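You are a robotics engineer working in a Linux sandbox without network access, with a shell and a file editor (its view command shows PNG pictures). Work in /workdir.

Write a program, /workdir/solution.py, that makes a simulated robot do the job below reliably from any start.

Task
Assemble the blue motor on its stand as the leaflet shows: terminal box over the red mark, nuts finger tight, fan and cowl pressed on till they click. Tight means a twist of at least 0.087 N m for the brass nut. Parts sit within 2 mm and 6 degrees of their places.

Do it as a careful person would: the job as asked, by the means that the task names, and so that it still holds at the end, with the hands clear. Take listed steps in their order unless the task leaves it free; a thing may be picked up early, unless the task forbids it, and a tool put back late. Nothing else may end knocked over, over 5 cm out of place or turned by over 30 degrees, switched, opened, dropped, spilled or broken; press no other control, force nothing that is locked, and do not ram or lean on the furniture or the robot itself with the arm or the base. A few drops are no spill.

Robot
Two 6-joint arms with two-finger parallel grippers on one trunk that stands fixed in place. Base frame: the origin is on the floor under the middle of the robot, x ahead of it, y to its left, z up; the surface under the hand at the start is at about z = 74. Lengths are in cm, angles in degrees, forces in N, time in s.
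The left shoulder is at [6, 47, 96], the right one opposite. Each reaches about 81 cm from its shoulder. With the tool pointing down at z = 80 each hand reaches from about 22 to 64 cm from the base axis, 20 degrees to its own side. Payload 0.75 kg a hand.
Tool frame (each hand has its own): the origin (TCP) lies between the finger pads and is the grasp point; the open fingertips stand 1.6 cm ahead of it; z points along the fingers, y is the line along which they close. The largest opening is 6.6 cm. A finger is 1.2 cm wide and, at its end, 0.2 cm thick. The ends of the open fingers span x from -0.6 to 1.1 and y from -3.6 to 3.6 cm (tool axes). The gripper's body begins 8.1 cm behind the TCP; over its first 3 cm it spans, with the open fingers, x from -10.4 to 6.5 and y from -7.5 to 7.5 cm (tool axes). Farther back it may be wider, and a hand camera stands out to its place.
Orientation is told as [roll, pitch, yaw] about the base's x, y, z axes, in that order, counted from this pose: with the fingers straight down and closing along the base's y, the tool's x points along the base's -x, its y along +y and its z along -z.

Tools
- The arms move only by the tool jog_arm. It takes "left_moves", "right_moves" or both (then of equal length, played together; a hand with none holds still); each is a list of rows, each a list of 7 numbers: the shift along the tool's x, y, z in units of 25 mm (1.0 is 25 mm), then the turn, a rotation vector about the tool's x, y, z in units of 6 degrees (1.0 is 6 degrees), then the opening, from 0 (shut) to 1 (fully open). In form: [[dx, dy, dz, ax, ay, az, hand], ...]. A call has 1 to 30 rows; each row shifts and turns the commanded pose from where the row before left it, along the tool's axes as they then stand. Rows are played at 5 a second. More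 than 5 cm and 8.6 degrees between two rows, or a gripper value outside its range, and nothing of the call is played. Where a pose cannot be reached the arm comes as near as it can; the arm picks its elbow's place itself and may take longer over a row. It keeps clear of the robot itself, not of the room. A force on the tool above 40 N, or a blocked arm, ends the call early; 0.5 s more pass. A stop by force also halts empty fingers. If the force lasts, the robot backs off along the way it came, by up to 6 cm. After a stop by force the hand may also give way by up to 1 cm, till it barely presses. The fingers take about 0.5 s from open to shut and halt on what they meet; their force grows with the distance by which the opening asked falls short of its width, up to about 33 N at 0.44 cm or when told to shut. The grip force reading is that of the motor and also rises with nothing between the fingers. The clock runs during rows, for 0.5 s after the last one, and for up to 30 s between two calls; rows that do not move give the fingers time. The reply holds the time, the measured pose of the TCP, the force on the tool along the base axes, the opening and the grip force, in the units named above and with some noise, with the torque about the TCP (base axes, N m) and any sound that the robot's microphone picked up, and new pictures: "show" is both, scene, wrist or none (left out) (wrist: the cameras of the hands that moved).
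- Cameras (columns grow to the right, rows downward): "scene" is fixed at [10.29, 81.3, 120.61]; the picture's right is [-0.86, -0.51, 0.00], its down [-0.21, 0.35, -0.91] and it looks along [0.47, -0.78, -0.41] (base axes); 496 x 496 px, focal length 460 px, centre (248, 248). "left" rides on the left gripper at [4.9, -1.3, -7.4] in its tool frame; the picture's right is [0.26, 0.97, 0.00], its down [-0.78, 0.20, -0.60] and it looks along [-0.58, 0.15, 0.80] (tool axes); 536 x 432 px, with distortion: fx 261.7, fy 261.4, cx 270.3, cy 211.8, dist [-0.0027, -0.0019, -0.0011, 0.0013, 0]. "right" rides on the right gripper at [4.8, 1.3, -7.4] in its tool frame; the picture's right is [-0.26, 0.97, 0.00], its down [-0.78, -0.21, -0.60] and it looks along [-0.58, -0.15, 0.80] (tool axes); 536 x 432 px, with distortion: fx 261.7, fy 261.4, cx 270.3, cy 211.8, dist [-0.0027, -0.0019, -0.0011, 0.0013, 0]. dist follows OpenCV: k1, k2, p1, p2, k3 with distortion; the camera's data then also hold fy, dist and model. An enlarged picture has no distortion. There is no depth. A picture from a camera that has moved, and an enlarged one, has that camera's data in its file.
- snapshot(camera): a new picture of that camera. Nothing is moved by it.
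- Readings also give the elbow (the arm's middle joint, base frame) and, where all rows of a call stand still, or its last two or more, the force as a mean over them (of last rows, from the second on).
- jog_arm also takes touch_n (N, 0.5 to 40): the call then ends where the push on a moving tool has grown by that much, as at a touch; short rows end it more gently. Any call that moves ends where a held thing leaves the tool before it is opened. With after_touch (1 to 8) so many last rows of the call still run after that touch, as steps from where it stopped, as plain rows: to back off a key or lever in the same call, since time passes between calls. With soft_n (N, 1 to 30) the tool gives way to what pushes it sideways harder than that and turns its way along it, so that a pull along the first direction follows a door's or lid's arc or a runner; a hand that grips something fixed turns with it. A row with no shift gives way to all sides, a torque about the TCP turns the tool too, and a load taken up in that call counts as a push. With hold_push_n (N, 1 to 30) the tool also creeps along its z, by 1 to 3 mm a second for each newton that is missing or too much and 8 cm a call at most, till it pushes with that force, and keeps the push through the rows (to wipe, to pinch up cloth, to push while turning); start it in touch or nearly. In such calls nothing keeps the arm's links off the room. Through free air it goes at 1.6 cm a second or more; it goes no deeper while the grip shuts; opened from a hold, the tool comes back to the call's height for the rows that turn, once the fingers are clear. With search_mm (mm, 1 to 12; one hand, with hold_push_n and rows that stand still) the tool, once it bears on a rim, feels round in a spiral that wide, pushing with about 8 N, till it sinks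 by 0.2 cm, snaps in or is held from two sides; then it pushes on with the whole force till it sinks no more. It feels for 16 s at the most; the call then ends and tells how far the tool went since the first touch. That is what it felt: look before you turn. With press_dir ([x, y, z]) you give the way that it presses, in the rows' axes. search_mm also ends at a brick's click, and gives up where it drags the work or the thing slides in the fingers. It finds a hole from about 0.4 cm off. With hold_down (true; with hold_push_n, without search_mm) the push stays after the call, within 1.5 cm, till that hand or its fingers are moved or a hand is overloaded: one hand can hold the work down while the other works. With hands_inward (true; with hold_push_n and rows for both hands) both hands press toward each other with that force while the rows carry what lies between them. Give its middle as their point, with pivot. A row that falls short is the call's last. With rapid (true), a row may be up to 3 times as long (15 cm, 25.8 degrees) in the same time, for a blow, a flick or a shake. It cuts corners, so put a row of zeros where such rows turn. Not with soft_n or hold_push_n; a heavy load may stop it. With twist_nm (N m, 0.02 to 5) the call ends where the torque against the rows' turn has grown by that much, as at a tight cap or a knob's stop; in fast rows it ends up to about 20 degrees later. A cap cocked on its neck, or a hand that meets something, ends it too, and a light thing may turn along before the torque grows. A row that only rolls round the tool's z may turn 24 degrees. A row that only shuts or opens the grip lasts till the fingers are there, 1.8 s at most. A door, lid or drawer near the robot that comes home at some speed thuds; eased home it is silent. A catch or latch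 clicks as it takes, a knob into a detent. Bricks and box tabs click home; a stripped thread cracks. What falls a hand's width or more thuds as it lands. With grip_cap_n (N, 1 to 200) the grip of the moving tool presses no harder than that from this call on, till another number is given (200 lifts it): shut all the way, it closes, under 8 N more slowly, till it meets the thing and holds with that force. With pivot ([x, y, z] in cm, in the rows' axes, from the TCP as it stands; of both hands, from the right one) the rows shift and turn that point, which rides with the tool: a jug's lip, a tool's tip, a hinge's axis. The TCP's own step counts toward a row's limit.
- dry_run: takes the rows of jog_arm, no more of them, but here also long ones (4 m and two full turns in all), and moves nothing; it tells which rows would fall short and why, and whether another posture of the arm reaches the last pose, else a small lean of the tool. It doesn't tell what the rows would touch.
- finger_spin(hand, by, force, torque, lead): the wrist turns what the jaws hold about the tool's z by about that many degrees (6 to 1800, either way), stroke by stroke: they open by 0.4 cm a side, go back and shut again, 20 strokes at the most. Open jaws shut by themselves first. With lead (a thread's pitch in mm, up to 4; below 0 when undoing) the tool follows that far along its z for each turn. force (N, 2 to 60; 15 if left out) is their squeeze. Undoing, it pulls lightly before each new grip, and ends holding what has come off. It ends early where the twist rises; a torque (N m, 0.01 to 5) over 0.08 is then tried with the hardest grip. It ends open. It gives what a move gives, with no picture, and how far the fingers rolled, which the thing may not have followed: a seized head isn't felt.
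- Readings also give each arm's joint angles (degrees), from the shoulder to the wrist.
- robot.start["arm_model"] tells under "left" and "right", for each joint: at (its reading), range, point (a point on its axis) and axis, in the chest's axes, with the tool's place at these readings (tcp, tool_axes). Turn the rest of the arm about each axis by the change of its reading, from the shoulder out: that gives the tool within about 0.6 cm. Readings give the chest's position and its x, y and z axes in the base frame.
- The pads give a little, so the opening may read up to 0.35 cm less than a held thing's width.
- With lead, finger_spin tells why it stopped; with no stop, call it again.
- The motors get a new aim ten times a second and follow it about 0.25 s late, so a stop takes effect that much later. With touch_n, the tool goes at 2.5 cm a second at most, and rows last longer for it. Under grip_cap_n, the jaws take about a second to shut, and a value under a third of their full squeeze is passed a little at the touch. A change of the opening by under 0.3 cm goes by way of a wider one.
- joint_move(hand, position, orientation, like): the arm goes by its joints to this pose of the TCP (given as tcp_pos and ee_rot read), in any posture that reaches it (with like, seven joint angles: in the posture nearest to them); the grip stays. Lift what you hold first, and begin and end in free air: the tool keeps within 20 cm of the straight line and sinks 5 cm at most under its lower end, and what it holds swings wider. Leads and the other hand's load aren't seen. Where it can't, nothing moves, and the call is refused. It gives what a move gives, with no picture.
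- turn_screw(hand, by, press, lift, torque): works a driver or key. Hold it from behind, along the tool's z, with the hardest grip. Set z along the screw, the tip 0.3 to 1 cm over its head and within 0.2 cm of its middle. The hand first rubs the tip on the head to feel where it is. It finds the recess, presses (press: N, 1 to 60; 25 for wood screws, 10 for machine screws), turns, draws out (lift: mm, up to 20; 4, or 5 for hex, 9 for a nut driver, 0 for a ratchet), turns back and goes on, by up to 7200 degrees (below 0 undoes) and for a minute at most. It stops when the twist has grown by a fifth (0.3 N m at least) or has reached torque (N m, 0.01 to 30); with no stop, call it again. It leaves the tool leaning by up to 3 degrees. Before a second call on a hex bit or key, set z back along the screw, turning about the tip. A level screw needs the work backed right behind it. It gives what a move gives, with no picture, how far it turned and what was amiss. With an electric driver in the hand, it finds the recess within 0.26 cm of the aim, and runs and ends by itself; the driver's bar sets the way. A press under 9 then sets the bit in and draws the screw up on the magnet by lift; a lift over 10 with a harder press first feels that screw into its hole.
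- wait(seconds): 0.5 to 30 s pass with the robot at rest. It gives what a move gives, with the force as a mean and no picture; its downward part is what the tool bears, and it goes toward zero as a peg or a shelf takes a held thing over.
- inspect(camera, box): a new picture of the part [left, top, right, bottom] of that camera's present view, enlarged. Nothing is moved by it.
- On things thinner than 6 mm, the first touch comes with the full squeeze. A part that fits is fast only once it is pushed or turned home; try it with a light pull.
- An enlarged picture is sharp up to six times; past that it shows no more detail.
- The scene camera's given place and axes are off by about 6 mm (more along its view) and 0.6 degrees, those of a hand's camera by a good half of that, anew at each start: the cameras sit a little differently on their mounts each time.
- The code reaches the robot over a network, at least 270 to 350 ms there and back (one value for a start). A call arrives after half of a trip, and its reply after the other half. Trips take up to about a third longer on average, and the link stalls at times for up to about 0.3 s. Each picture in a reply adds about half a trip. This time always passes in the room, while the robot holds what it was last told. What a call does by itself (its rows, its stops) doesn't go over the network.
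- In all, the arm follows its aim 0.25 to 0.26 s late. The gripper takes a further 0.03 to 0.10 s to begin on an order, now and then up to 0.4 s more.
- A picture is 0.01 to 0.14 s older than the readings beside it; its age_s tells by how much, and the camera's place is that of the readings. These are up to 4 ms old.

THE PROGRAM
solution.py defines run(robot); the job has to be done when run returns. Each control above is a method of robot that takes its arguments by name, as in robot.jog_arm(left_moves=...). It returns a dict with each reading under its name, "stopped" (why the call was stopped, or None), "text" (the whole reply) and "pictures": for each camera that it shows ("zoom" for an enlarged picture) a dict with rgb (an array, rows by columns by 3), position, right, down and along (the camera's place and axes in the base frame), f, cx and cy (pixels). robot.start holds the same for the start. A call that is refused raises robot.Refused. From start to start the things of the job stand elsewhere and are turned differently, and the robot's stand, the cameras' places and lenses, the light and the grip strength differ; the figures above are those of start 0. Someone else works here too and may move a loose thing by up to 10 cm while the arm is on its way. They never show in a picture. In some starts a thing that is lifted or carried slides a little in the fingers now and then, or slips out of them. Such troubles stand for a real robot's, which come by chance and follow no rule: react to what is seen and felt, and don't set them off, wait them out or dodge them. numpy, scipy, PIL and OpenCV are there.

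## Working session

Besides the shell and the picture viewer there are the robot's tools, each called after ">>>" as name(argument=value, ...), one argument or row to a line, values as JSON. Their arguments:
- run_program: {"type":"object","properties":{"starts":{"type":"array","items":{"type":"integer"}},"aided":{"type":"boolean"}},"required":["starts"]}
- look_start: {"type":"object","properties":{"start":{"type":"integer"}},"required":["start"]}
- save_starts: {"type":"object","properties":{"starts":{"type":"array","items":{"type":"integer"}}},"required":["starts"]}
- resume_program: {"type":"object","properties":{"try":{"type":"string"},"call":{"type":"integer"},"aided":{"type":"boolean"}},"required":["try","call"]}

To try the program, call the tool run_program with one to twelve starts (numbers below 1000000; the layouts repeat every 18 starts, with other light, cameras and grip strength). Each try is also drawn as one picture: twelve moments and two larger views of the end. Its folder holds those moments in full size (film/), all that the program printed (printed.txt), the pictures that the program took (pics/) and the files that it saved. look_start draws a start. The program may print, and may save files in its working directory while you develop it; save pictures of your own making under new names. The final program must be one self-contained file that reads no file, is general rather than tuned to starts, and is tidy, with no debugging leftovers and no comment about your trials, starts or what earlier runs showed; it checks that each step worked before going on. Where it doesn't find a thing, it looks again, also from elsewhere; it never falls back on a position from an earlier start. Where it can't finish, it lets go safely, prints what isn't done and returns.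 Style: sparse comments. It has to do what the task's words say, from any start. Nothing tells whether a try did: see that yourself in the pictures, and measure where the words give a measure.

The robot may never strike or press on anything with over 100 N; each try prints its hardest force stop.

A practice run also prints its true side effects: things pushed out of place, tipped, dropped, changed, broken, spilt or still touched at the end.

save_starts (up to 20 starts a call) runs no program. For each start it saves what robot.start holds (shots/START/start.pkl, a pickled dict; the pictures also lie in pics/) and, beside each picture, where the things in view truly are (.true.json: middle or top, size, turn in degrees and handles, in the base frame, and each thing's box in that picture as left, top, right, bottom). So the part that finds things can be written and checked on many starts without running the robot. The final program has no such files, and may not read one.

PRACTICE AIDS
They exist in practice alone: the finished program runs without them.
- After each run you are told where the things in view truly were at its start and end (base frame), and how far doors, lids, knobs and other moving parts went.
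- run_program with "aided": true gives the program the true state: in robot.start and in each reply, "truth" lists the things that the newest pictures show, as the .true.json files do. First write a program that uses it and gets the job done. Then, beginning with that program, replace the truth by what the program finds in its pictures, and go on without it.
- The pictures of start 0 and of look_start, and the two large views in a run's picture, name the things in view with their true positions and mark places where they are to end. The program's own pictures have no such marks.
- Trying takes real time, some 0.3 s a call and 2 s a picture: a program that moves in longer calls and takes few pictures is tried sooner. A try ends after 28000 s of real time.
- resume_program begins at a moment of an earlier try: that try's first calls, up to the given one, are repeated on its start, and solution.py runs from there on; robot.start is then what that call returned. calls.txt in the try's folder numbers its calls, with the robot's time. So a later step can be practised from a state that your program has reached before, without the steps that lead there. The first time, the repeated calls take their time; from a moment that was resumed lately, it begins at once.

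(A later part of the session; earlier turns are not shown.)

```bash
cd /workdir; wc -l src/*.py; cat src/a_geom.py src/b_parts.py src/d_arm.py
```

```text
   222 src/a_geom.py
   173 src/b_parts.py
   148 src/c_vision.py
   283 src/d_arm.py
   208 src/e_world.py
    90 src/f_move.py
   202 src/g_survey.py
   331 src/h_plan.py
   274 src/i_pick.py
   194 src/z_main.py
  2125 total
"""Assembles the induction motor on its stand. Lengths are in cm, angles in degrees."""
import heapq
import math
import re
from collections import namedtuple
from contextlib import suppress
from itertools import product

import cv2
import numpy as np
from scipy.linalg import block_diag
from scipy.spatial import ConvexHull
from scipy.spatial.transform import Rotation

BENCH = 74.0
UP = np.array([0.0, 0.0, 1.0])


# ---------------------------------------------------------------- frames

def norm(v):
    return float(np.linalg.norm(v))


def unit(v):
    v = np.asarray(v, float)
    return v / (np.linalg.norm(v, axis=-1, keepdims=True) + 1e-12)


def wrap(angle, period=360.0):
    return (angle + period / 2) % period - period / 2


def heading(v):
    return math.degrees(math.atan2(v[1], v[0]))


def angle_between(a, b):
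    return math.degrees(math.acos(np.clip(unit(a) @ unit(b), -1, 1)))


def rot(vector):
    return cv2.Rodrigues(np.radians(np.asarray(vector, float)))[0]


def rotvec(R):
    v = np.array([R[2, 1] - R[1, 2], R[0, 2] - R[2, 0], R[1, 0] - R[0, 1]]) / 2
    cos = (np.trace(R[:3, :3]) - 1) / 2
    if cos < -0.99:
        return np.degrees(Rotation.from_matrix(R[:3, :3]).as_rotvec())
    return unit(v) * math.degrees(math.atan2(norm(v), cos))


def rot_y(a):
    c, s = math.cos(math.radians(a)), math.sin(math.radians(a))
    return np.array([[c, 0, s], [0, 1, 0], [-s, 0, c]])


def rot_z(a):
    c, s = math.cos(math.radians(a)), math.sin(math.radians(a))
    return np.array([[c, -s, 0], [s, c, 0], [0, 0, 1]])


def swing(a, b):
    """The least rotation that takes direction a to direction b."""
    return rot(unit(np.cross(a, b)) * angle_between(a, b))


def frame(p=(0, 0, 0), R=None):
    T = np.eye(4)
    T[:3, 3] = p
    if R is not None:
        T[:3, :3] = R
    return T


def inv(T):
    return frame(-T[:3, :3].T @ T[:3, 3], T[:3, :3].T)


def carry(T, points):
    return np.asarray(points, float) @ T[:3, :3].T + T[:3, 3]


def shifted(T, d):
    return frame(d) @ T


def nudged(T, d):
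    """T shifted by d[:3] and turned by d[3:] about its own origin, along the outer axes."""
    return frame(T[:3, 3] + d[:3], rot(d[3:]) @ T[:3, :3])


def gap_to(A, B):
    """The nudge that takes A to B."""
    return np.r_[B[:3, 3] - A[:3, 3], rotvec(B[:3, :3] @ A[:3, :3].T)]


# ---------------------------------------------------------------- shapes

def ring(radius, z, n):
    a = (np.arange(n) + 0.5) * 2 * np.pi / n
    return np.c_[radius * np.cos(a), radius * np.sin(a), np.full(n, z)]


class Shape:
    """Turned solids and convex prisms along the local z axis, with their edges."""

    def __init__(self, spacing):
        self.spacing = spacing
        self.creases = np.zeros((0, 11))
        self.flanks = np.zeros((0, 7))
        self.skins = np.zeros((0, 6))
        self.hulls = []
        self.labels = []
        self.spots = {}

    def _crease(self, points, tangents, outward, weight, label):
        n = len(points)
        self.labels.append(label)
        rows = np.c_[points, np.broadcast_to(tangents, (n, 3)), np.broadcast_to(outward, (n, 3)),
                     np.full(n, weight), np.full(n, len(self.labels) - 1)]
        self.creases = np.r_[self.creases, rows]

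    def turned(self, profile, at=(0, 0), weight=1.0):
        """The profile runs up the outside and down the inside: (radius, z[, edge weight])."""
        pts = np.array([p[:2] for p in profile], float)
        along = unit(np.diff(pts, axis=0))
        normals = np.c_[along[:, 1], -along[:, 0]]
        for i, (r, z) in enumerate(pts):
            w = weight * (profile[i][2] if len(profile[i]) > 2 else 1)
            if r > 0 and w > 0:
                a = np.linspace(0, 2 * np.pi, max(14, int(2 * np.pi * r / self.spacing)), endpoint=False)
                out = np.c_[np.cos(a), np.sin(a), 0 * a]
                nr, nz = unit(normals[max(i - 1, 0)] + normals[min(i, len(normals) - 1)])
                self._crease(out * r + [*at, z], np.cross(UP, out), out * nr + UP * nz, w, ('ring', r, z))
        for (r0, z0), (r1, z1) in zip(pts, pts[1:]):
            self.skins = np.r_[self.skins, [[*at, r0, z0, r1, z1]]]
            n = int((z1 - z0) / self.spacing)
            if n > 0 and weight > 0:
                self.labels.append(('flank', r0, z0))
                rows = [[*at, r0 + (r1 - r0) * t, z0 + (z1 - z0) * t, (r1 - r0) / (z1 - z0), weight,
                         len(self.labels) - 1] for t in (np.arange(n) + 0.5) / n]
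                self.flanks = np.r_[self.flanks, rows]
        return self

    def line(self, a, b, outward=UP, weight=1.0):
        a, b = np.array(a, float), np.array(b, float)
        n = max(2, int(norm(b - a) / self.spacing))
        t = (np.arange(n)[:, None] + 0.8) / (n + 0.6)
        side = unit(np.array(outward) * [1, 1, 0])
        self._crease(a + (b - a) * t, unit(b - a), unit(outward), weight,
                     ('line', round(a @ side, 3), (a[2] + b[2]) / 2))
        return self

    def prism(self, corners, z0, z1, weights=(1, 1, 1)):
        """Corners run anticlockwise; the weights are those of the bottom, upright and top edges."""
        c = np.c_[np.array(corners, float), np.zeros(len(corners))]
        after = np.roll(c, -1, axis=0)
        out = unit(np.cross(after - c, UP))
        self.hulls.append(np.r_[np.c_[out, (out * c).sum(1)], [[0, 0, 1, z1], [0, 0, -1, -z0]]])
        for i, (a, b) in enumerate(zip(c, after)):
            edges = ((a + UP * z0, b + UP * z0, out[i] - 0.01 * UP), (a + UP * z0, a + UP * z1, out[i] + out[i - 1]),
                     (a + UP * z1, b + UP * z1, out[i] + UP))
            for edge, w in zip(edges, weights):
                if w > 0:
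                    self.line(*edge, w)
        return self

    def box(self, x0, x1, y0, y1, z0, z1, weights=(1, 1, 1)):
        return self.prism([(x0, y0), (x1, y0), (x1, y1), (x0, y1)], z0, z1, weights)

    def hull(self, points):
        self.hulls.append(ConvexHull(points).equations * [1, 1, 1, -1])
        return self

    def paint(self, colour, radius, z, at=(0, 0)):
        """A ring of points at which the surface has this colour."""
        self.spots[colour] = np.r_[self.spots.get(colour, np.zeros((0, 3))), ring(radius, z, 8) + [*at, 0]]
        return self

    def outline(self, eye):
        """Edge samples that the eye sees, as rows: point, tangent, outward direction, weight, edge number."""
        rows = [self.creases]
        f = self.flanks
        towards = eye[:2] - f[:, :2]
        cos = (f[:, 2] + f[:, 4] * (eye[2] - f[:, 3])) / (np.linalg.norm(towards, axis=1) + 1e-9)
        keep = np.abs(cos) < 0.9
        f, towards, cos = f[keep], towards[keep], cos[keep]
        for side in (-1, 1):
            a = np.arctan2(towards[:, 1], towards[:, 0]) + side * np.arccos(cos)
            out = np.c_[np.cos(a), np.sin(a), 0 * a]
            rows.append(np.c_[f[:, [0, 1, 3]] + out * f[:, 2:3], unit(out * f[:, 4:5] + UP), out, f[:, 5:7]])
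        rows = np.concatenate(rows)
        return rows[~self.hides(rows[:, :3] + 0.02 * rows[:, 6:9] + 0.003 * UP, eye)]

    def hides(self, points, eye):
        """Which points have this shape between them and the eye."""
        d = eye - points
        d[np.abs(d) < 1e-7] = 1e-7
        x, y, r0, z0, r1, z1 = self.skins.T
        px, py, pz = points[:, 0:1] - x, points[:, 1:2] - y, points[:, 2:3] - z0
        dx, dy, dz = d[:, 0:1], d[:, 1:2], d[:, 2:3]
        flat = np.abs(z1 - z0) < 1e-6
        t = -pz / dz
        r = np.hypot(px + t * dx, py + t * dy)
        hit = flat & (t > 0) & (t < 1) & ((r - r0) * (r - r1) < 0)
        slope = (r1 - r0) / np.where(flat, 1, z1 - z0)
        radius, rate = r0 + slope * pz, slope * dz
        a = dx * dx + dy * dy - rate * rate + 1e-12
        b = px * dx + py * dy - radius * rate
        square = b * b - a * (px * px + py * py - radius * radius)
        root = np.sqrt(np.maximum(square, 0))
        for t in ((-b - root) / a, (-b + root) / a):
            z = pz + t * dz
            hit |= (square > 0) & (t > 0) & (t < 1) & (z * (z - z1 + z0) < 0)
        hidden = hit.any(1)
        for planes in self.hulls:
            rate = d @ planes[:, :3].T + 1e-12
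            t = (planes[:, 3] - points @ planes[:, :3].T) / rate
            hidden |= np.where(rate < 0, t, 0).max(1, initial=0) < np.where(rate > 0, t, 1).min(1, initial=1)
        return hidden


# ---------------------------------------------------------------- the parts

DECK = BENCH + 4.1
TRAY_TOP = BENCH + 1.0
RIM = 0.87
RODS = [(3.677 * x, 3.677 * y) for x, y in ((1, 1), (-1, -1), (1, -1), (-1, 1))]
CUP = (0, 5.85)


def stand_shape():
    """Origin in the middle of the base plate's top; x points to the red mark."""
    s = Shape(0.3).box(-7, 7, -7, 7, -4.1, -0.7, (0.2, 0.3, 0.5))
    s.box(-5.52, 5.52, -5.52, 5.52, -0.7, -0.22, (0, 0, 0.3))
    s.box(-4.7, 4.7, -4.7, 4.7, -0.3, -0.02, (0, 0, 1)).box(3.9, 4.72, -1.4, 1.4, 0, 0.02, (0, 0, 1))
    s.turned([(3.6, 0), (3.6, 0.22), (3.52, 0.3, 0), (3.35, 0.3), (3.35, 0)], weight=0.5)
    s.turned([(1.71, 0), (1.71, 0.86), (1.42, 0.87, 0), (1.35, 0.81), (1.33, 0, 0), (0.6, 0), (0, 0)])
    for x, y in RODS:
        s.turned([(0.273, 0), (0.273, 7.93, 0), (0.16, 8.05), (0, 8.05)], (x, y))
        s.turned([(0.36, -0.7, 0), (0.36, -0.63), (0, -0.63)], (6.2 * np.sign(x), 6.2 * np.sign(y)))
    return s.paint('red', 0.1, 0.06, (4.3, 0.7)).paint('red', 0.1, 0.06, (4.3, -0.7)).paint('grey', 2.6, 0.05)


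def stator_shape():
    """x points to the terminal box, y to the capacitor's cup."""
    s = Shape(0.25).turned([(4.0, 0, 0.3), (4.0, 6.6), (3.64, 6.57), (3.64, 4.6, 0), (3.46, 4.6, 0), (3.46, 5.53, 0.3),
                            (3.16, 5.84, 0.5), (2.52, 5.84, 0.5), (2.22, 5.53, 0.5), (2.2, 4.7, 0), (2.1, 4.7, 0),
                            (2.1, 1.0, 0)])
    for at in RODS:
        for z in (0, 5.7):
            s.turned([(0.74, z, 0.5), (0.74, z + 0.89), (0.43, z + 0.9, 0.5), (0.365, z + 0.83), (0.36, z, 0)], at, 1.5)
    s.turned([(1.5, 1.2, 0), (1.5, 3.48), (1.31, 3.46), (1.31, 1.4, 0), (0, 1.4)], CUP)
    s.box(3.8, 6.1, -1.96, 1.96, 1.7, 5.35, (0, 0.2, 0.2))
    return s.paint('blue', 3.82, 6.65).paint('blue', 4.05, 6.1).paint('brown', 2.8, 5.9)


def shield_shape():
    s = Shape(0.25).turned([(3.6, 0, 0), (3.6, 0.22, 0), (4.2, 0.22, 0.5), (4.2, 0.78), (3.88, 0.8, 0.3),
                            (3.88, 1.08, 0.3), (3.61, 1.15, 0.3), (3.61, 0.8, 0.3), (1.8, 0.8), (1.79, 2.06),
                            (0.58, 2.04, 2), (0.57, 1.0, 0)])
    for at in RODS:
        s.turned([(0.72, 0.22, 0.5), (0.72, 0.78), (0.44, 0.8, 0.5), (0.36, 0.71), (0.36, 0.22, 0)], at, 1.5)
    return s.paint('grey', 2.9, 0.85).paint('grey', 1.3, 2.1)


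def cowl_shape():
    slots = [(r, 3.1, 0.4) for r in (3.43, 3.1, 2.79, 2.46, 2.14, 1.82)]
    s = Shape(0.25).turned([(4.2, 0.05), (4.2, 3.1), *slots, (1.49, 3.1), (1.49, 4.1), (0, 4.1)])
    return s.paint('blue', 3.8, 3.15).paint('blue', 0.9, 4.15)


def fan_shape():
    s = Shape(0.15).turned([(3.4, 0, 0.5), (3.4, 0.15), (0.9, 0.15, 0), (0.9, 2.07, 1.5), (0.48, 2.1), (0.41, 2.02),
                            (0.41, 0, 0)])
    return s.paint('grey', 2.6, 0.2).paint('grey', 0.7, 2.15)


def rotor_shape():
    s = Shape(0.15).turned([(0, 0), (0.5, 0), (0.5, 4.65), (1.65, 4.65), (2.0, 5.1), (2.0, 7.96), (1.7, 8.37, 0.5),
                            (0.7, 8.38), (0.7, 9.68), (0.5, 9.7, 0.5), (0.5, 11.68), (0.4, 11.72, 0.5), (0.4, 13.46),
                            (0, 13.5)])
    return s.paint('dim', 2.05, 7.2).paint('dim', 2.05, 6.0).paint('pale', 1.3, 8.45)


def capacitor_shape():
    s = Shape(0.15).turned([(0, 0), (1.25, 0), (1.25, 3.58), (1.25, 4.39), (1.25, 5.05), (1.05, 5.21), (0, 5.21)])
    return s.paint('dark', 0.6, 5.26).paint('dark', 1.3, 4.0).paint('pale', 1.3, 2.2)


def bearing_shape():
    s = Shape(0.1).turned([(0.5, 0, 0.5), (1.3, 0, 0.5), (1.3, 0.79), (1.08, 0.81, 1.5), (0.71, 0.81), (0.51, 0.78),
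                           (0.5, 0, 0)])
    return s.paint('red', 0.9, 0.85)


def spacer_shape():
    s = Shape(0.1).turned([(0.72, 0, 0), (1.25, 0), (1.25, 0.4), (0.8, 0.4), (0.72, 0, 0)])
    return s.paint('brass', 1.02, 0.44)


def washer_shape():
    s = Shape(0.08).turned([(0.68, 0.025, 0.3), (0.68, 0.175, 0.5), (0.655, 0.2), (0.345, 0.2), (0.32, 0.175, 0),
                            (0.32, 0.025, 0.4)])
    return s.paint('grey', 0.53, 0.24)


def nut_shape():
    """The flats face x."""
    corners = [rot_z(30 + 60 * i)[:2, 0] * 0.693 for i in range(6)]
    s = Shape(0.07).prism(corners, 0, 1.1, (0.7, 0.7, 1)).turned([(0.4, 1.1, 0), (0.315, 1.1, 1.5), (0, 1.1)])
    return s.paint('brass', 0.47, 1.14)


def block_shape():
    s = Shape(0.3).box(-3.45, 3.45, -3.45, 3.45, 0.2, 5.35, (0.5, 0.3, 0.5)).box(-4.4, 4.4, -4.4, 4.4, 0, 0.2, (0, 0, 1))
    s.turned([(1, 5.35, 0), (0.58, 5.35, 3), (0, 5.35)])
    return s.paint('dark', 0.2, 5.4).paint('brown', 2.0, 5.4)


def fingertip_shape(side):
    """One finger's end in the tool's frame, with the jaws shut."""
    tip = np.array([(-0.17, -0.02, 1.58), (0.83, -0.02, 1.58), (0.83, 0.15, 1.58), (-0.17, 0.15, 1.58)]) * [1, side, 1]
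    top = np.array([(-0.97, 0.2, -0.6), (1.25, 0.2, -0.6), (1.25, 1.15, -0.6), (-0.97, 1.15, -0.6)]) * [1, side, 1]
    s = Shape(0.1).hull(np.r_[tip, top])
    for i in range(4):
        s.line(tip[i], top[i], np.sign(tip[i] - tip.mean(0)))
        s.line(tip[i], tip[i - 1], unit(tip[i] + tip[i - 1] - 2 * tip.mean(0)) + UP)
    return s


FINGERTIPS = {side: fingertip_shape(side) for side in (-1, 1)}
# Sections of a finger: z, x from, x to, y from, y to.
FINGER = np.array([(1.58, -0.17, 0.83, 0, 0.17), (-0.6, -0.97, 1.25, 0.2, 1.15), (-3.2, -1.9, 1.85, 0.4, 2.0),
                   (-4.0, -2.2, 2.6, 0.45, 2.15), (-5.6, -2.4, 2.6, 0.45, 2.15), (-7.3, -1.9, 1.9, 0.45, 2.3)])
FINGER_POINTS = np.array([(x0 + (x1 - x0) * t, y, z) for a, b in zip(FINGER, FINGER[1:])
                          for z, x0, x1, y0, y1 in np.linspace(a, b, int((a[0] - b[0]) / 0.5), endpoint=False)
                          for t in np.linspace(0, 1, int(2.5 + (x1 - x0) / 0.8)) for y in (y0, y1)])
# Boxes round the gripper's body and cameras: least and greatest x, y, z.
BODY = np.array([[(-3.7, -7.6, -12), (3.7, 7.6, -7.3)], [(3.5, -2.3, -11), (6.6, 2.3, -6.2)],
                 [(-11.9, -2.5, -16), (-3, 2.5, -8.6)], [(-4, -4, -24), (4, 4, -12)]])
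BODY_CORNERS = np.array([(box[i, 0], box[j, 1], box[k, 2]) for box in BODY for i, j, k in np.ndindex(2, 2, 2)])


class Kind:
    """A sort of part. Its bulk is a list of upright cylinders: x, y, radius, z from, z to.

    It may stand at any of its levels, the usual one first, or lie with its axis `lying` above one.
    """

    def __init__(self, name, shape, bulk, period=0, levels=(BENCH,), lying=None, weight=0.0, least_match=0.57):
< truncated lines 366-403 >
...def __init__(self, kind, anchor, local, doubt=None, shape=None):
        self.kind, self.anchor, self.local, self.doubt = kind, anchor, local, doubt
        self.shape = shape or kind.shape
        self.match = self.seen = self.tint = 0.0
        self.sight = UP


# ---------------------------------------------------------------- the arms

POINT_DOWN = np.diag([-1.0, 1.0, -1.0])
ELBOW = np.array([5.955, 0, 30.0])
FOREARM, WRIST, WIDEST = 30.0, 19.975, 6.6
TIP, END = np.array([0.3, 0, 1.4]), np.array([0.25, 0, 1.58])
DRAG = 2.5  # the upward force that the joints' friction shows while the tool sinks freely
STRENGTH = 120.0  # the moment, in kg cm, that a shoulder raises with ease
JOINT_LOW = np.array([-120, -80, 10, -110, 12, -166])
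JOINT_HIGH = np.array([120, 66.5, 165, 110, 122, 166])


class Trouble(Exception):
    """A step did not work out. The graver it is, the less often the step is tried again."""

    def __init__(self, what, gravity=1):
        super().__init__(what)
        self.gravity = gravity


def attitude(yaw, lean):
    """Fingers down, their tips swung forward by lean about the line along which they close."""
    return rot_z(yaw) @ rot_y(-lean) @ POINT_DOWN


def weight_of(load):
    return load.kind.weight if load else 0.0


def longest_stretch(weight):
    """How far the wrist may be from the shoulder; a straighter arm would stop on its own friction."""
    return 59.3 - 1.2 * weight


class Hand:
    """Kinematics, readings and motion of one arm. Poses are true ones unless they are called read or aim."""

    def __init__(self, robot, name, errors):
        self.robot, self.name, self.errors = robot, name, errors
        self.side = 1 if name == 'right' else -1
        self.shoulder = np.array([6, -47 * self.side, 96.0])
        self.take(robot.start)
        self.mount = inv(self.forward(self.q)) @ View(robot.start['pictures'][name]).read
        self.aim, self.drift = self.forward(self.q), math.inf
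        self.opening, self.way = 1.0, np.zeros(6)
        self.load = self.grip = self.taken = None
        self.clicks = 0

    def forward(self, q):
        upper = rot_z(self.side * q[0]) @ rot_y(q[1])
        fore = upper @ rot_y(q[2])
        R = fore @ rot_z(self.side * q[3]) @ rot_y(q[4]) @ rot_z(self.side * q[5])
        return frame(self.shoulder + upper @ ELBOW + fore[:, 2] * FOREARM + R[:, 2] * WRIST, R)

    def wrist(self, T):
        return T[..., :3, 3] - WRIST * T[..., :3, 2] - self.shoulder

    def stretch(self, T):
        return np.linalg.norm(self.wrist(T), axis=-1)

    def inverse(self, T):
        """The joint angles for a pose, or for a stack of poses."""
        w, full = self.wrist(T), self.stretch(T)
        a, crook = norm(ELBOW), math.atan2(ELBOW[0], ELBOW[2])
        d = np.clip(full, 1, a + FOREARM - 0.01)
        bend = np.arccos((d * d - a * a - FOREARM ** 2) / (2 * a * FOREARM)) + crook
        lift = np.arccos(w[..., 2] / full) - np.arccos((d * d + a * a - FOREARM ** 2) / (2 * a * d)) - crook
        yaw = np.arctan2(w[..., 1], w[..., 0])
        cy, sy, cp, sp = (f(angle)[..., None] for angle in (yaw, lift + bend) for f in (np.cos, np.sin))
        out, y, up = cy * T[..., 0, :] + sy * T[..., 1, :], cy * T[..., 1, :] - sy * T[..., 0, :], T[..., 2, :]
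        x, z = cp * out - sp * up, sp * out + cp * up
        return np.degrees(np.stack([self.side * yaw, lift, bend, self.side * np.arctan2(y[..., 2], x[..., 2]),
                                    np.arccos(np.clip(z[..., 2], -1, 1)), self.side * np.arctan2(z[..., 1], -z[..., 0])], -1))

    def reaches(self, T, stretch=59.6):
        q = self.inverse(T)
        return (self.stretch(T) < stretch) & (T[..., 0, 3] > 21) & ((q > JOINT_LOW) & (q < JOINT_HIGH)).all(-1)

    def leaned_to_reach(self, T, stretch=59.9, before=None):
        """T, with the tool leaned about its tip as far as reaching it needs, and not rolled past the last joint's end."""
        axis, roll = unit(np.cross(T[:3, 3] - self.shoulder, UP)), self.inverse(T if before is None else before)[5]
        for lean in sorted(range(-70, 70), key=abs):
            leaned = nudged(T, np.r_[0, 0, 0, axis * lean])
            rolled = roll + wrap(self.inverse(leaned)[5] - roll)
            leaned = leaned @ frame(R=rot_z(self.side * (np.clip(rolled, -165.9, 165.9) - rolled)))
            if self.reaches(leaned, stretch):
                return leaned
        raise Trouble(f'the {self.name} arm does not reach there')

    def jacobian(self, q):
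        T = self.forward(q)
        return np.array([gap_to(T, self.forward(q + d)) for d in np.eye(6) * 0.01]).T * 100

    def joints_at(self, read, q):
        """Sharpens the coarsely told joint angles with the finely told pose."""
        weights = np.array([150, 150, 150, 30, 30, 30])[:, None]
        J = self.jacobian(q) * weights
        return q + np.linalg.solve(J.T @ J + np.eye(6) * 100, J.T @ (gap_to(self.forward(q), read) * weights[:, 0]))

    def take(self, reply):
        key = self.name + '_'
        R = Rotation.from_euler('xyz', reply[key + 'ee_rot'], degrees=True).as_matrix() @ POINT_DOWN
        self.q = self.joints_at(frame(reply[key + 'tcp_pos'], R), np.delete(reply[key + 'joint angles'], 2))
        self.gap = reply[key + 'finger_gap']
        self.force = np.array(reply.get(key + 'mean force', reply[key + 'force']))
        self.torque = np.array(reply[key + 'wrist_torque'])

    def play_of(self, q, errors=None):
        """True less read joint angles: fixed offsets, sag under the arm's weight, and what was last seen on top."""
        e = self.errors if errors is None else errors
        upper, fore, tool = np.sin(np.radians([q[1] + 11, q[1] + q[2], q[1] + q[2] + q[4]]))
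        return e[:6] + e[15:21] + [0, e[12] * (upper + 0.7 * fore - 1.3), e[13] * (fore - 1), 0, e[14] * tool, 0]

    def tool(self, q=None, errors=None):
        q = self.q if q is None else q
        return self.forward(q + self.play_of(q, errors))

    def eye(self, errors=None):
        """The camera in the tool's frame."""
        return nudged(self.mount, (self.errors if errors is None else errors)[6:12])

    def joints_for(self, T):
        q = self.inverse(T)
        return q - self.play_of(q)

    def send(self, aims, **options):
        """Plays the aims as rows and tells why the arm stopped early, if it did."""
        rows, ends, at = [], [], self.aim
        for aim in aims:
            move, start = gap_to(at, aim), at
            n = max(1, math.ceil(norm(move[:3]) / 4.5), math.ceil(norm(move[3:]) / (25.4 if options.get('rapid') else 8.4)))
            for i in range(1, n + 1):
                end = nudged(start, move * i / n)
                step = inv(at) @ end
                rows.append([*map(float, step[:3, 3] / 2.5), *map(float, rotvec(step) / 6), float(self.opening)])
                ends.append(end)
                at = end
        for first in range(0, len(rows), 30):
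            batch = rows[first:first + 30]
            reply = self.robot.jog_arm(**{self.name + '_moves': batch}, **options)
            self.take(reply)
            self.clicks += len(re.findall('heard:.*snap', reply['text'])) - len(re.findall('heard:.*pop', reply['text']))
            self.drift += 1
            self.aim = ends[first + len(batch) - 1]
            why = reply['stopped'] or next((key for key in reply if 'out of reach' in key), None)
            if why:
                self.aim, self.drift = self.forward(self.q + self.lead(self.q, 0)), math.inf
            if self.load and (self.gap < 0.15 or 'left the tool' in str(why)):
                self.take(self.robot.wait(seconds=1))
                raise Trouble(f'the {self.load.kind.name} has slipped')
            if why:
                return why
        return None

    def resync(self):
        """Makes the commanded pose a known one again; only for free air."""
        angles = Rotation.from_matrix(self.aim[:3, :3] @ POINT_DOWN).as_euler('xyz', degrees=True)
        try:
            self.take(self.robot.joint_move(hand=self.name, position=self.aim[:3, 3].tolist(),
                                            orientation=angles.tolist(), like=np.insert(self.q, 2, 0).tolist()))
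            self.drift = 0
        except self.robot.Refused:
            pass

    def lead(self, q, way):
        """How far the aims have to run ahead of joints that turn this way, against sag and friction."""
        weight = weight_of(self.load)
        sag = np.array([0, 0.75 + 0.01 * q[1] + 1.6 * weight, 0.45 + 0.15 * weight, 0, 0.15, 0])
        return way * np.array([0.09, 0.5 + 0.01 * q[1] + 0.4 * weight, 0.45, 0.15, 0.2, 0.2]) - sag

    def moment(self, T, weight, centre=0 * UP):
        """What the shoulder bears at T, in kg cm, with a weight at that point of the tool."""
        wrist, tool, load = (np.linalg.norm((T @ frame(point))[..., :2, 3] - self.shoulder[:2], axis=-1)
                             for point in (-WRIST * UP, 0 * UP, centre))
        elbow = norm(ELBOW) * np.sin(np.radians(self.inverse(T)[..., 1] + 11))
        return 0.8 * elbow + 1.01 * wrist + 0.36 * tool + weight * load

    def lifts(self, T, load, reserve=0.0):
        return self.moment(T, load.kind.weight, carry(load.local, UP * load.kind.height / 2)) < STRENGTH - reserve

    def spared(self, poses, load):
        """The poses, moved outward wherever the shoulder is too loaded to rise, so that the elbow lifts alone."""
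        result = poses[:1]
        for T in poses[1:]:
            lift = self.inverse(result[-1])[1]
            if weight_of(load) > 0.5 and self.inverse(T)[1] < lift and not self.lifts(result[-1], load):
                elbow, wrist = rot_y(lift) @ ELBOW, self.wrist(T)
                reach = elbow[0] + math.sqrt(max(FOREARM ** 2 - (wrist[2] - elbow[2]) ** 2, 0))
                T = shifted(T, unit(wrist * [1, 1, 0]) * (reach - norm(wrist[:2])))
            result.append(T)
        return result

    def follow(self, poses, **options):
        aims, last = [], self.q
        for wanted, T in zip(poses, self.spared([self.tool(), *poses], self.load)[1:]):
            q = self.joints_for(T)
            self.way = np.where(np.abs(q - last) > 0.05, np.sign(q - last), self.way)
            self.way[1] *= T is wanted
            aims.append(self.forward(q + self.lead(q, self.way)))
            last = q
        return self.send(aims + aims[-1:], **options)

    def line_to(self, T, step=0.5, **options):
        start = self.tool()
        way = gap_to(start, T)
        n = int(max(norm(way[:3]) / step, norm(way[3:]) / 3)) + 1
        return self.follow([nudged(start, way * i / n) for i in range(1, n + 1)], **options)

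    def allowance(self, move):
        """The shift of the aim that takes up most of the joints' slack and moves the tool by this much."""
        J, weight, middle = self.jacobian(self.q), weight_of(self.load), self.lead(self.q, 0)
        into, lag = np.linalg.inv(J), self.inverse(self.aim) - self.q - middle
        lag -= 0.8 * (weight < 0.5) * into[:, 3:] @ np.linalg.solve(into[3:, 3:], lag[3:])
        band = self.lead(self.q, np.array([1, 0.8, 0.55, 0.5, 0.4, 1])) - middle
        low, high, total = np.minimum(-band - lag, 0), np.maximum(band - lag, 0), np.zeros(3)
        # A tilt for which the shoulder has to rise would let the tool drop till the friction there gives.
        shift = move[:3] + 0.8 * J[:3, 1] * np.clip(into[1, 3:5] @ move[3:5], low[1], 0)
        for _ in range(60):
            total += 0.2 * (shift + np.clip(0.6 * J[:3] @ np.clip(into[:, :3] @ total, low, high), -0.9, 0.9) - total)
        return total

    def slide(self, shift, step=0.2, turn=np.zeros(3), about=TIP, **options):
        """Shifts the tool, sideways first. Small turns are carried out in lumps, so most slides have none."""
        parts = np.linspace(0, 1, max(2, math.ceil(norm(shift) / step)) + 1)[1:]
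        start, back = self.aim @ frame(about), frame(-about)
        moves = [np.r_[shift, turn] * np.minimum(np.array([2, 2, 1, 2, 2, 2]) * u, 1) for u in (*parts, 1)]
        return self.send([nudged(start, np.r_[self.allowance(move), move[3:]]) @ back for move in moves], **options)

    def lower(self, point, goal, within, askew):
        """Brings a point of the tool down to where it is at the goal, in ever shorter legs, steering on the readings."""
        free = self.force[2]
        for _ in range(9):
            off = gap_to(self.tool() @ frame(point), goal @ frame(point))
            log('   off', rot_z(-heading(goal[:3, 3] - self.shoulder)) @ off[:3], off[3:], self.force[2])
            if self.force[2] > max(free + 7, 7 - 3 * weight_of(self.load)) or off[2] > 0.2:
                break
            if off[2] > -0.12 and norm(off[:2]) < within:
                break
            far = off[2] < -0.45
            shift = np.r_[0.85 * off[:2], min(off[2] * (0.6 if far else 0.9), 0)]
            if self.slide(shift, turn=off[3:] * (far and norm(off[3:]) > askew), about=point):
                break
        return carry(goal, point) - carry(self.tool(), point)

    def home_in(self, point, goal, within, askew=math.inf):
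        """Lowers the tool to the goal, and does it over again from a little higher if it ends beside it."""
        for _ in range(2):
            off = self.lower(point, goal, within, askew)
            if norm(off[:2]) < within:
                return off
            self.line_to(shifted(self.tool(), UP * 1.0))
        return self.lower(point, goal, within, askew)

    def sink(self, point, goal, push, steer=False):
        """Lets a point of the tool down to the goal's height, or till it presses with that force or a click is heard."""
        clicks, push = self.clicks, push + DRAG - 5 * weight_of(self.load)
        for _ in range(25):
            off, missing = goal - carry(self.tool(), point), push - self.force[2]
            log('   sink', off, self.force)
            if off[2] > -0.08 or missing < 0 or self.clicks > clicks:
                break
            leg = np.clip(min(-off[2], missing / 8), 0.2, 0.3 if steer else 1.0)
            if self.slide(np.r_[0.6 * steer * off[:2], -leg], 0.3):
                break

    def stir(self, radius):
        """Circles from the wrist out to the radius and back, so that a part that rests on a rim slips in."""
        turns, wrist, most = np.linspace(0, 1, 25)[1:], self.aim @ frame(-WRIST * UP), math.degrees(radius / WRIST) + 0.15
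        self.send([wrist @ frame(R=rot(rot_z(1440 * u)[:, 0] * most * math.sin(math.pi * u) ** 0.5)) @ frame(WRIST * UP)
                   for u in (*turns, 1)])

    def rise(self, height):
        self.line_to(self.leaned_to_reach(shifted(self.tool(), UP * height), 60.2))

    def set_gap(self, gap):
        self.opening = float(np.clip(gap / WIDEST, 0, 1))
        self.send([self.aim])

    def shut(self, force=200):
        self.opening = 0.0
        self.send([self.aim], grip_cap_n=force)
```

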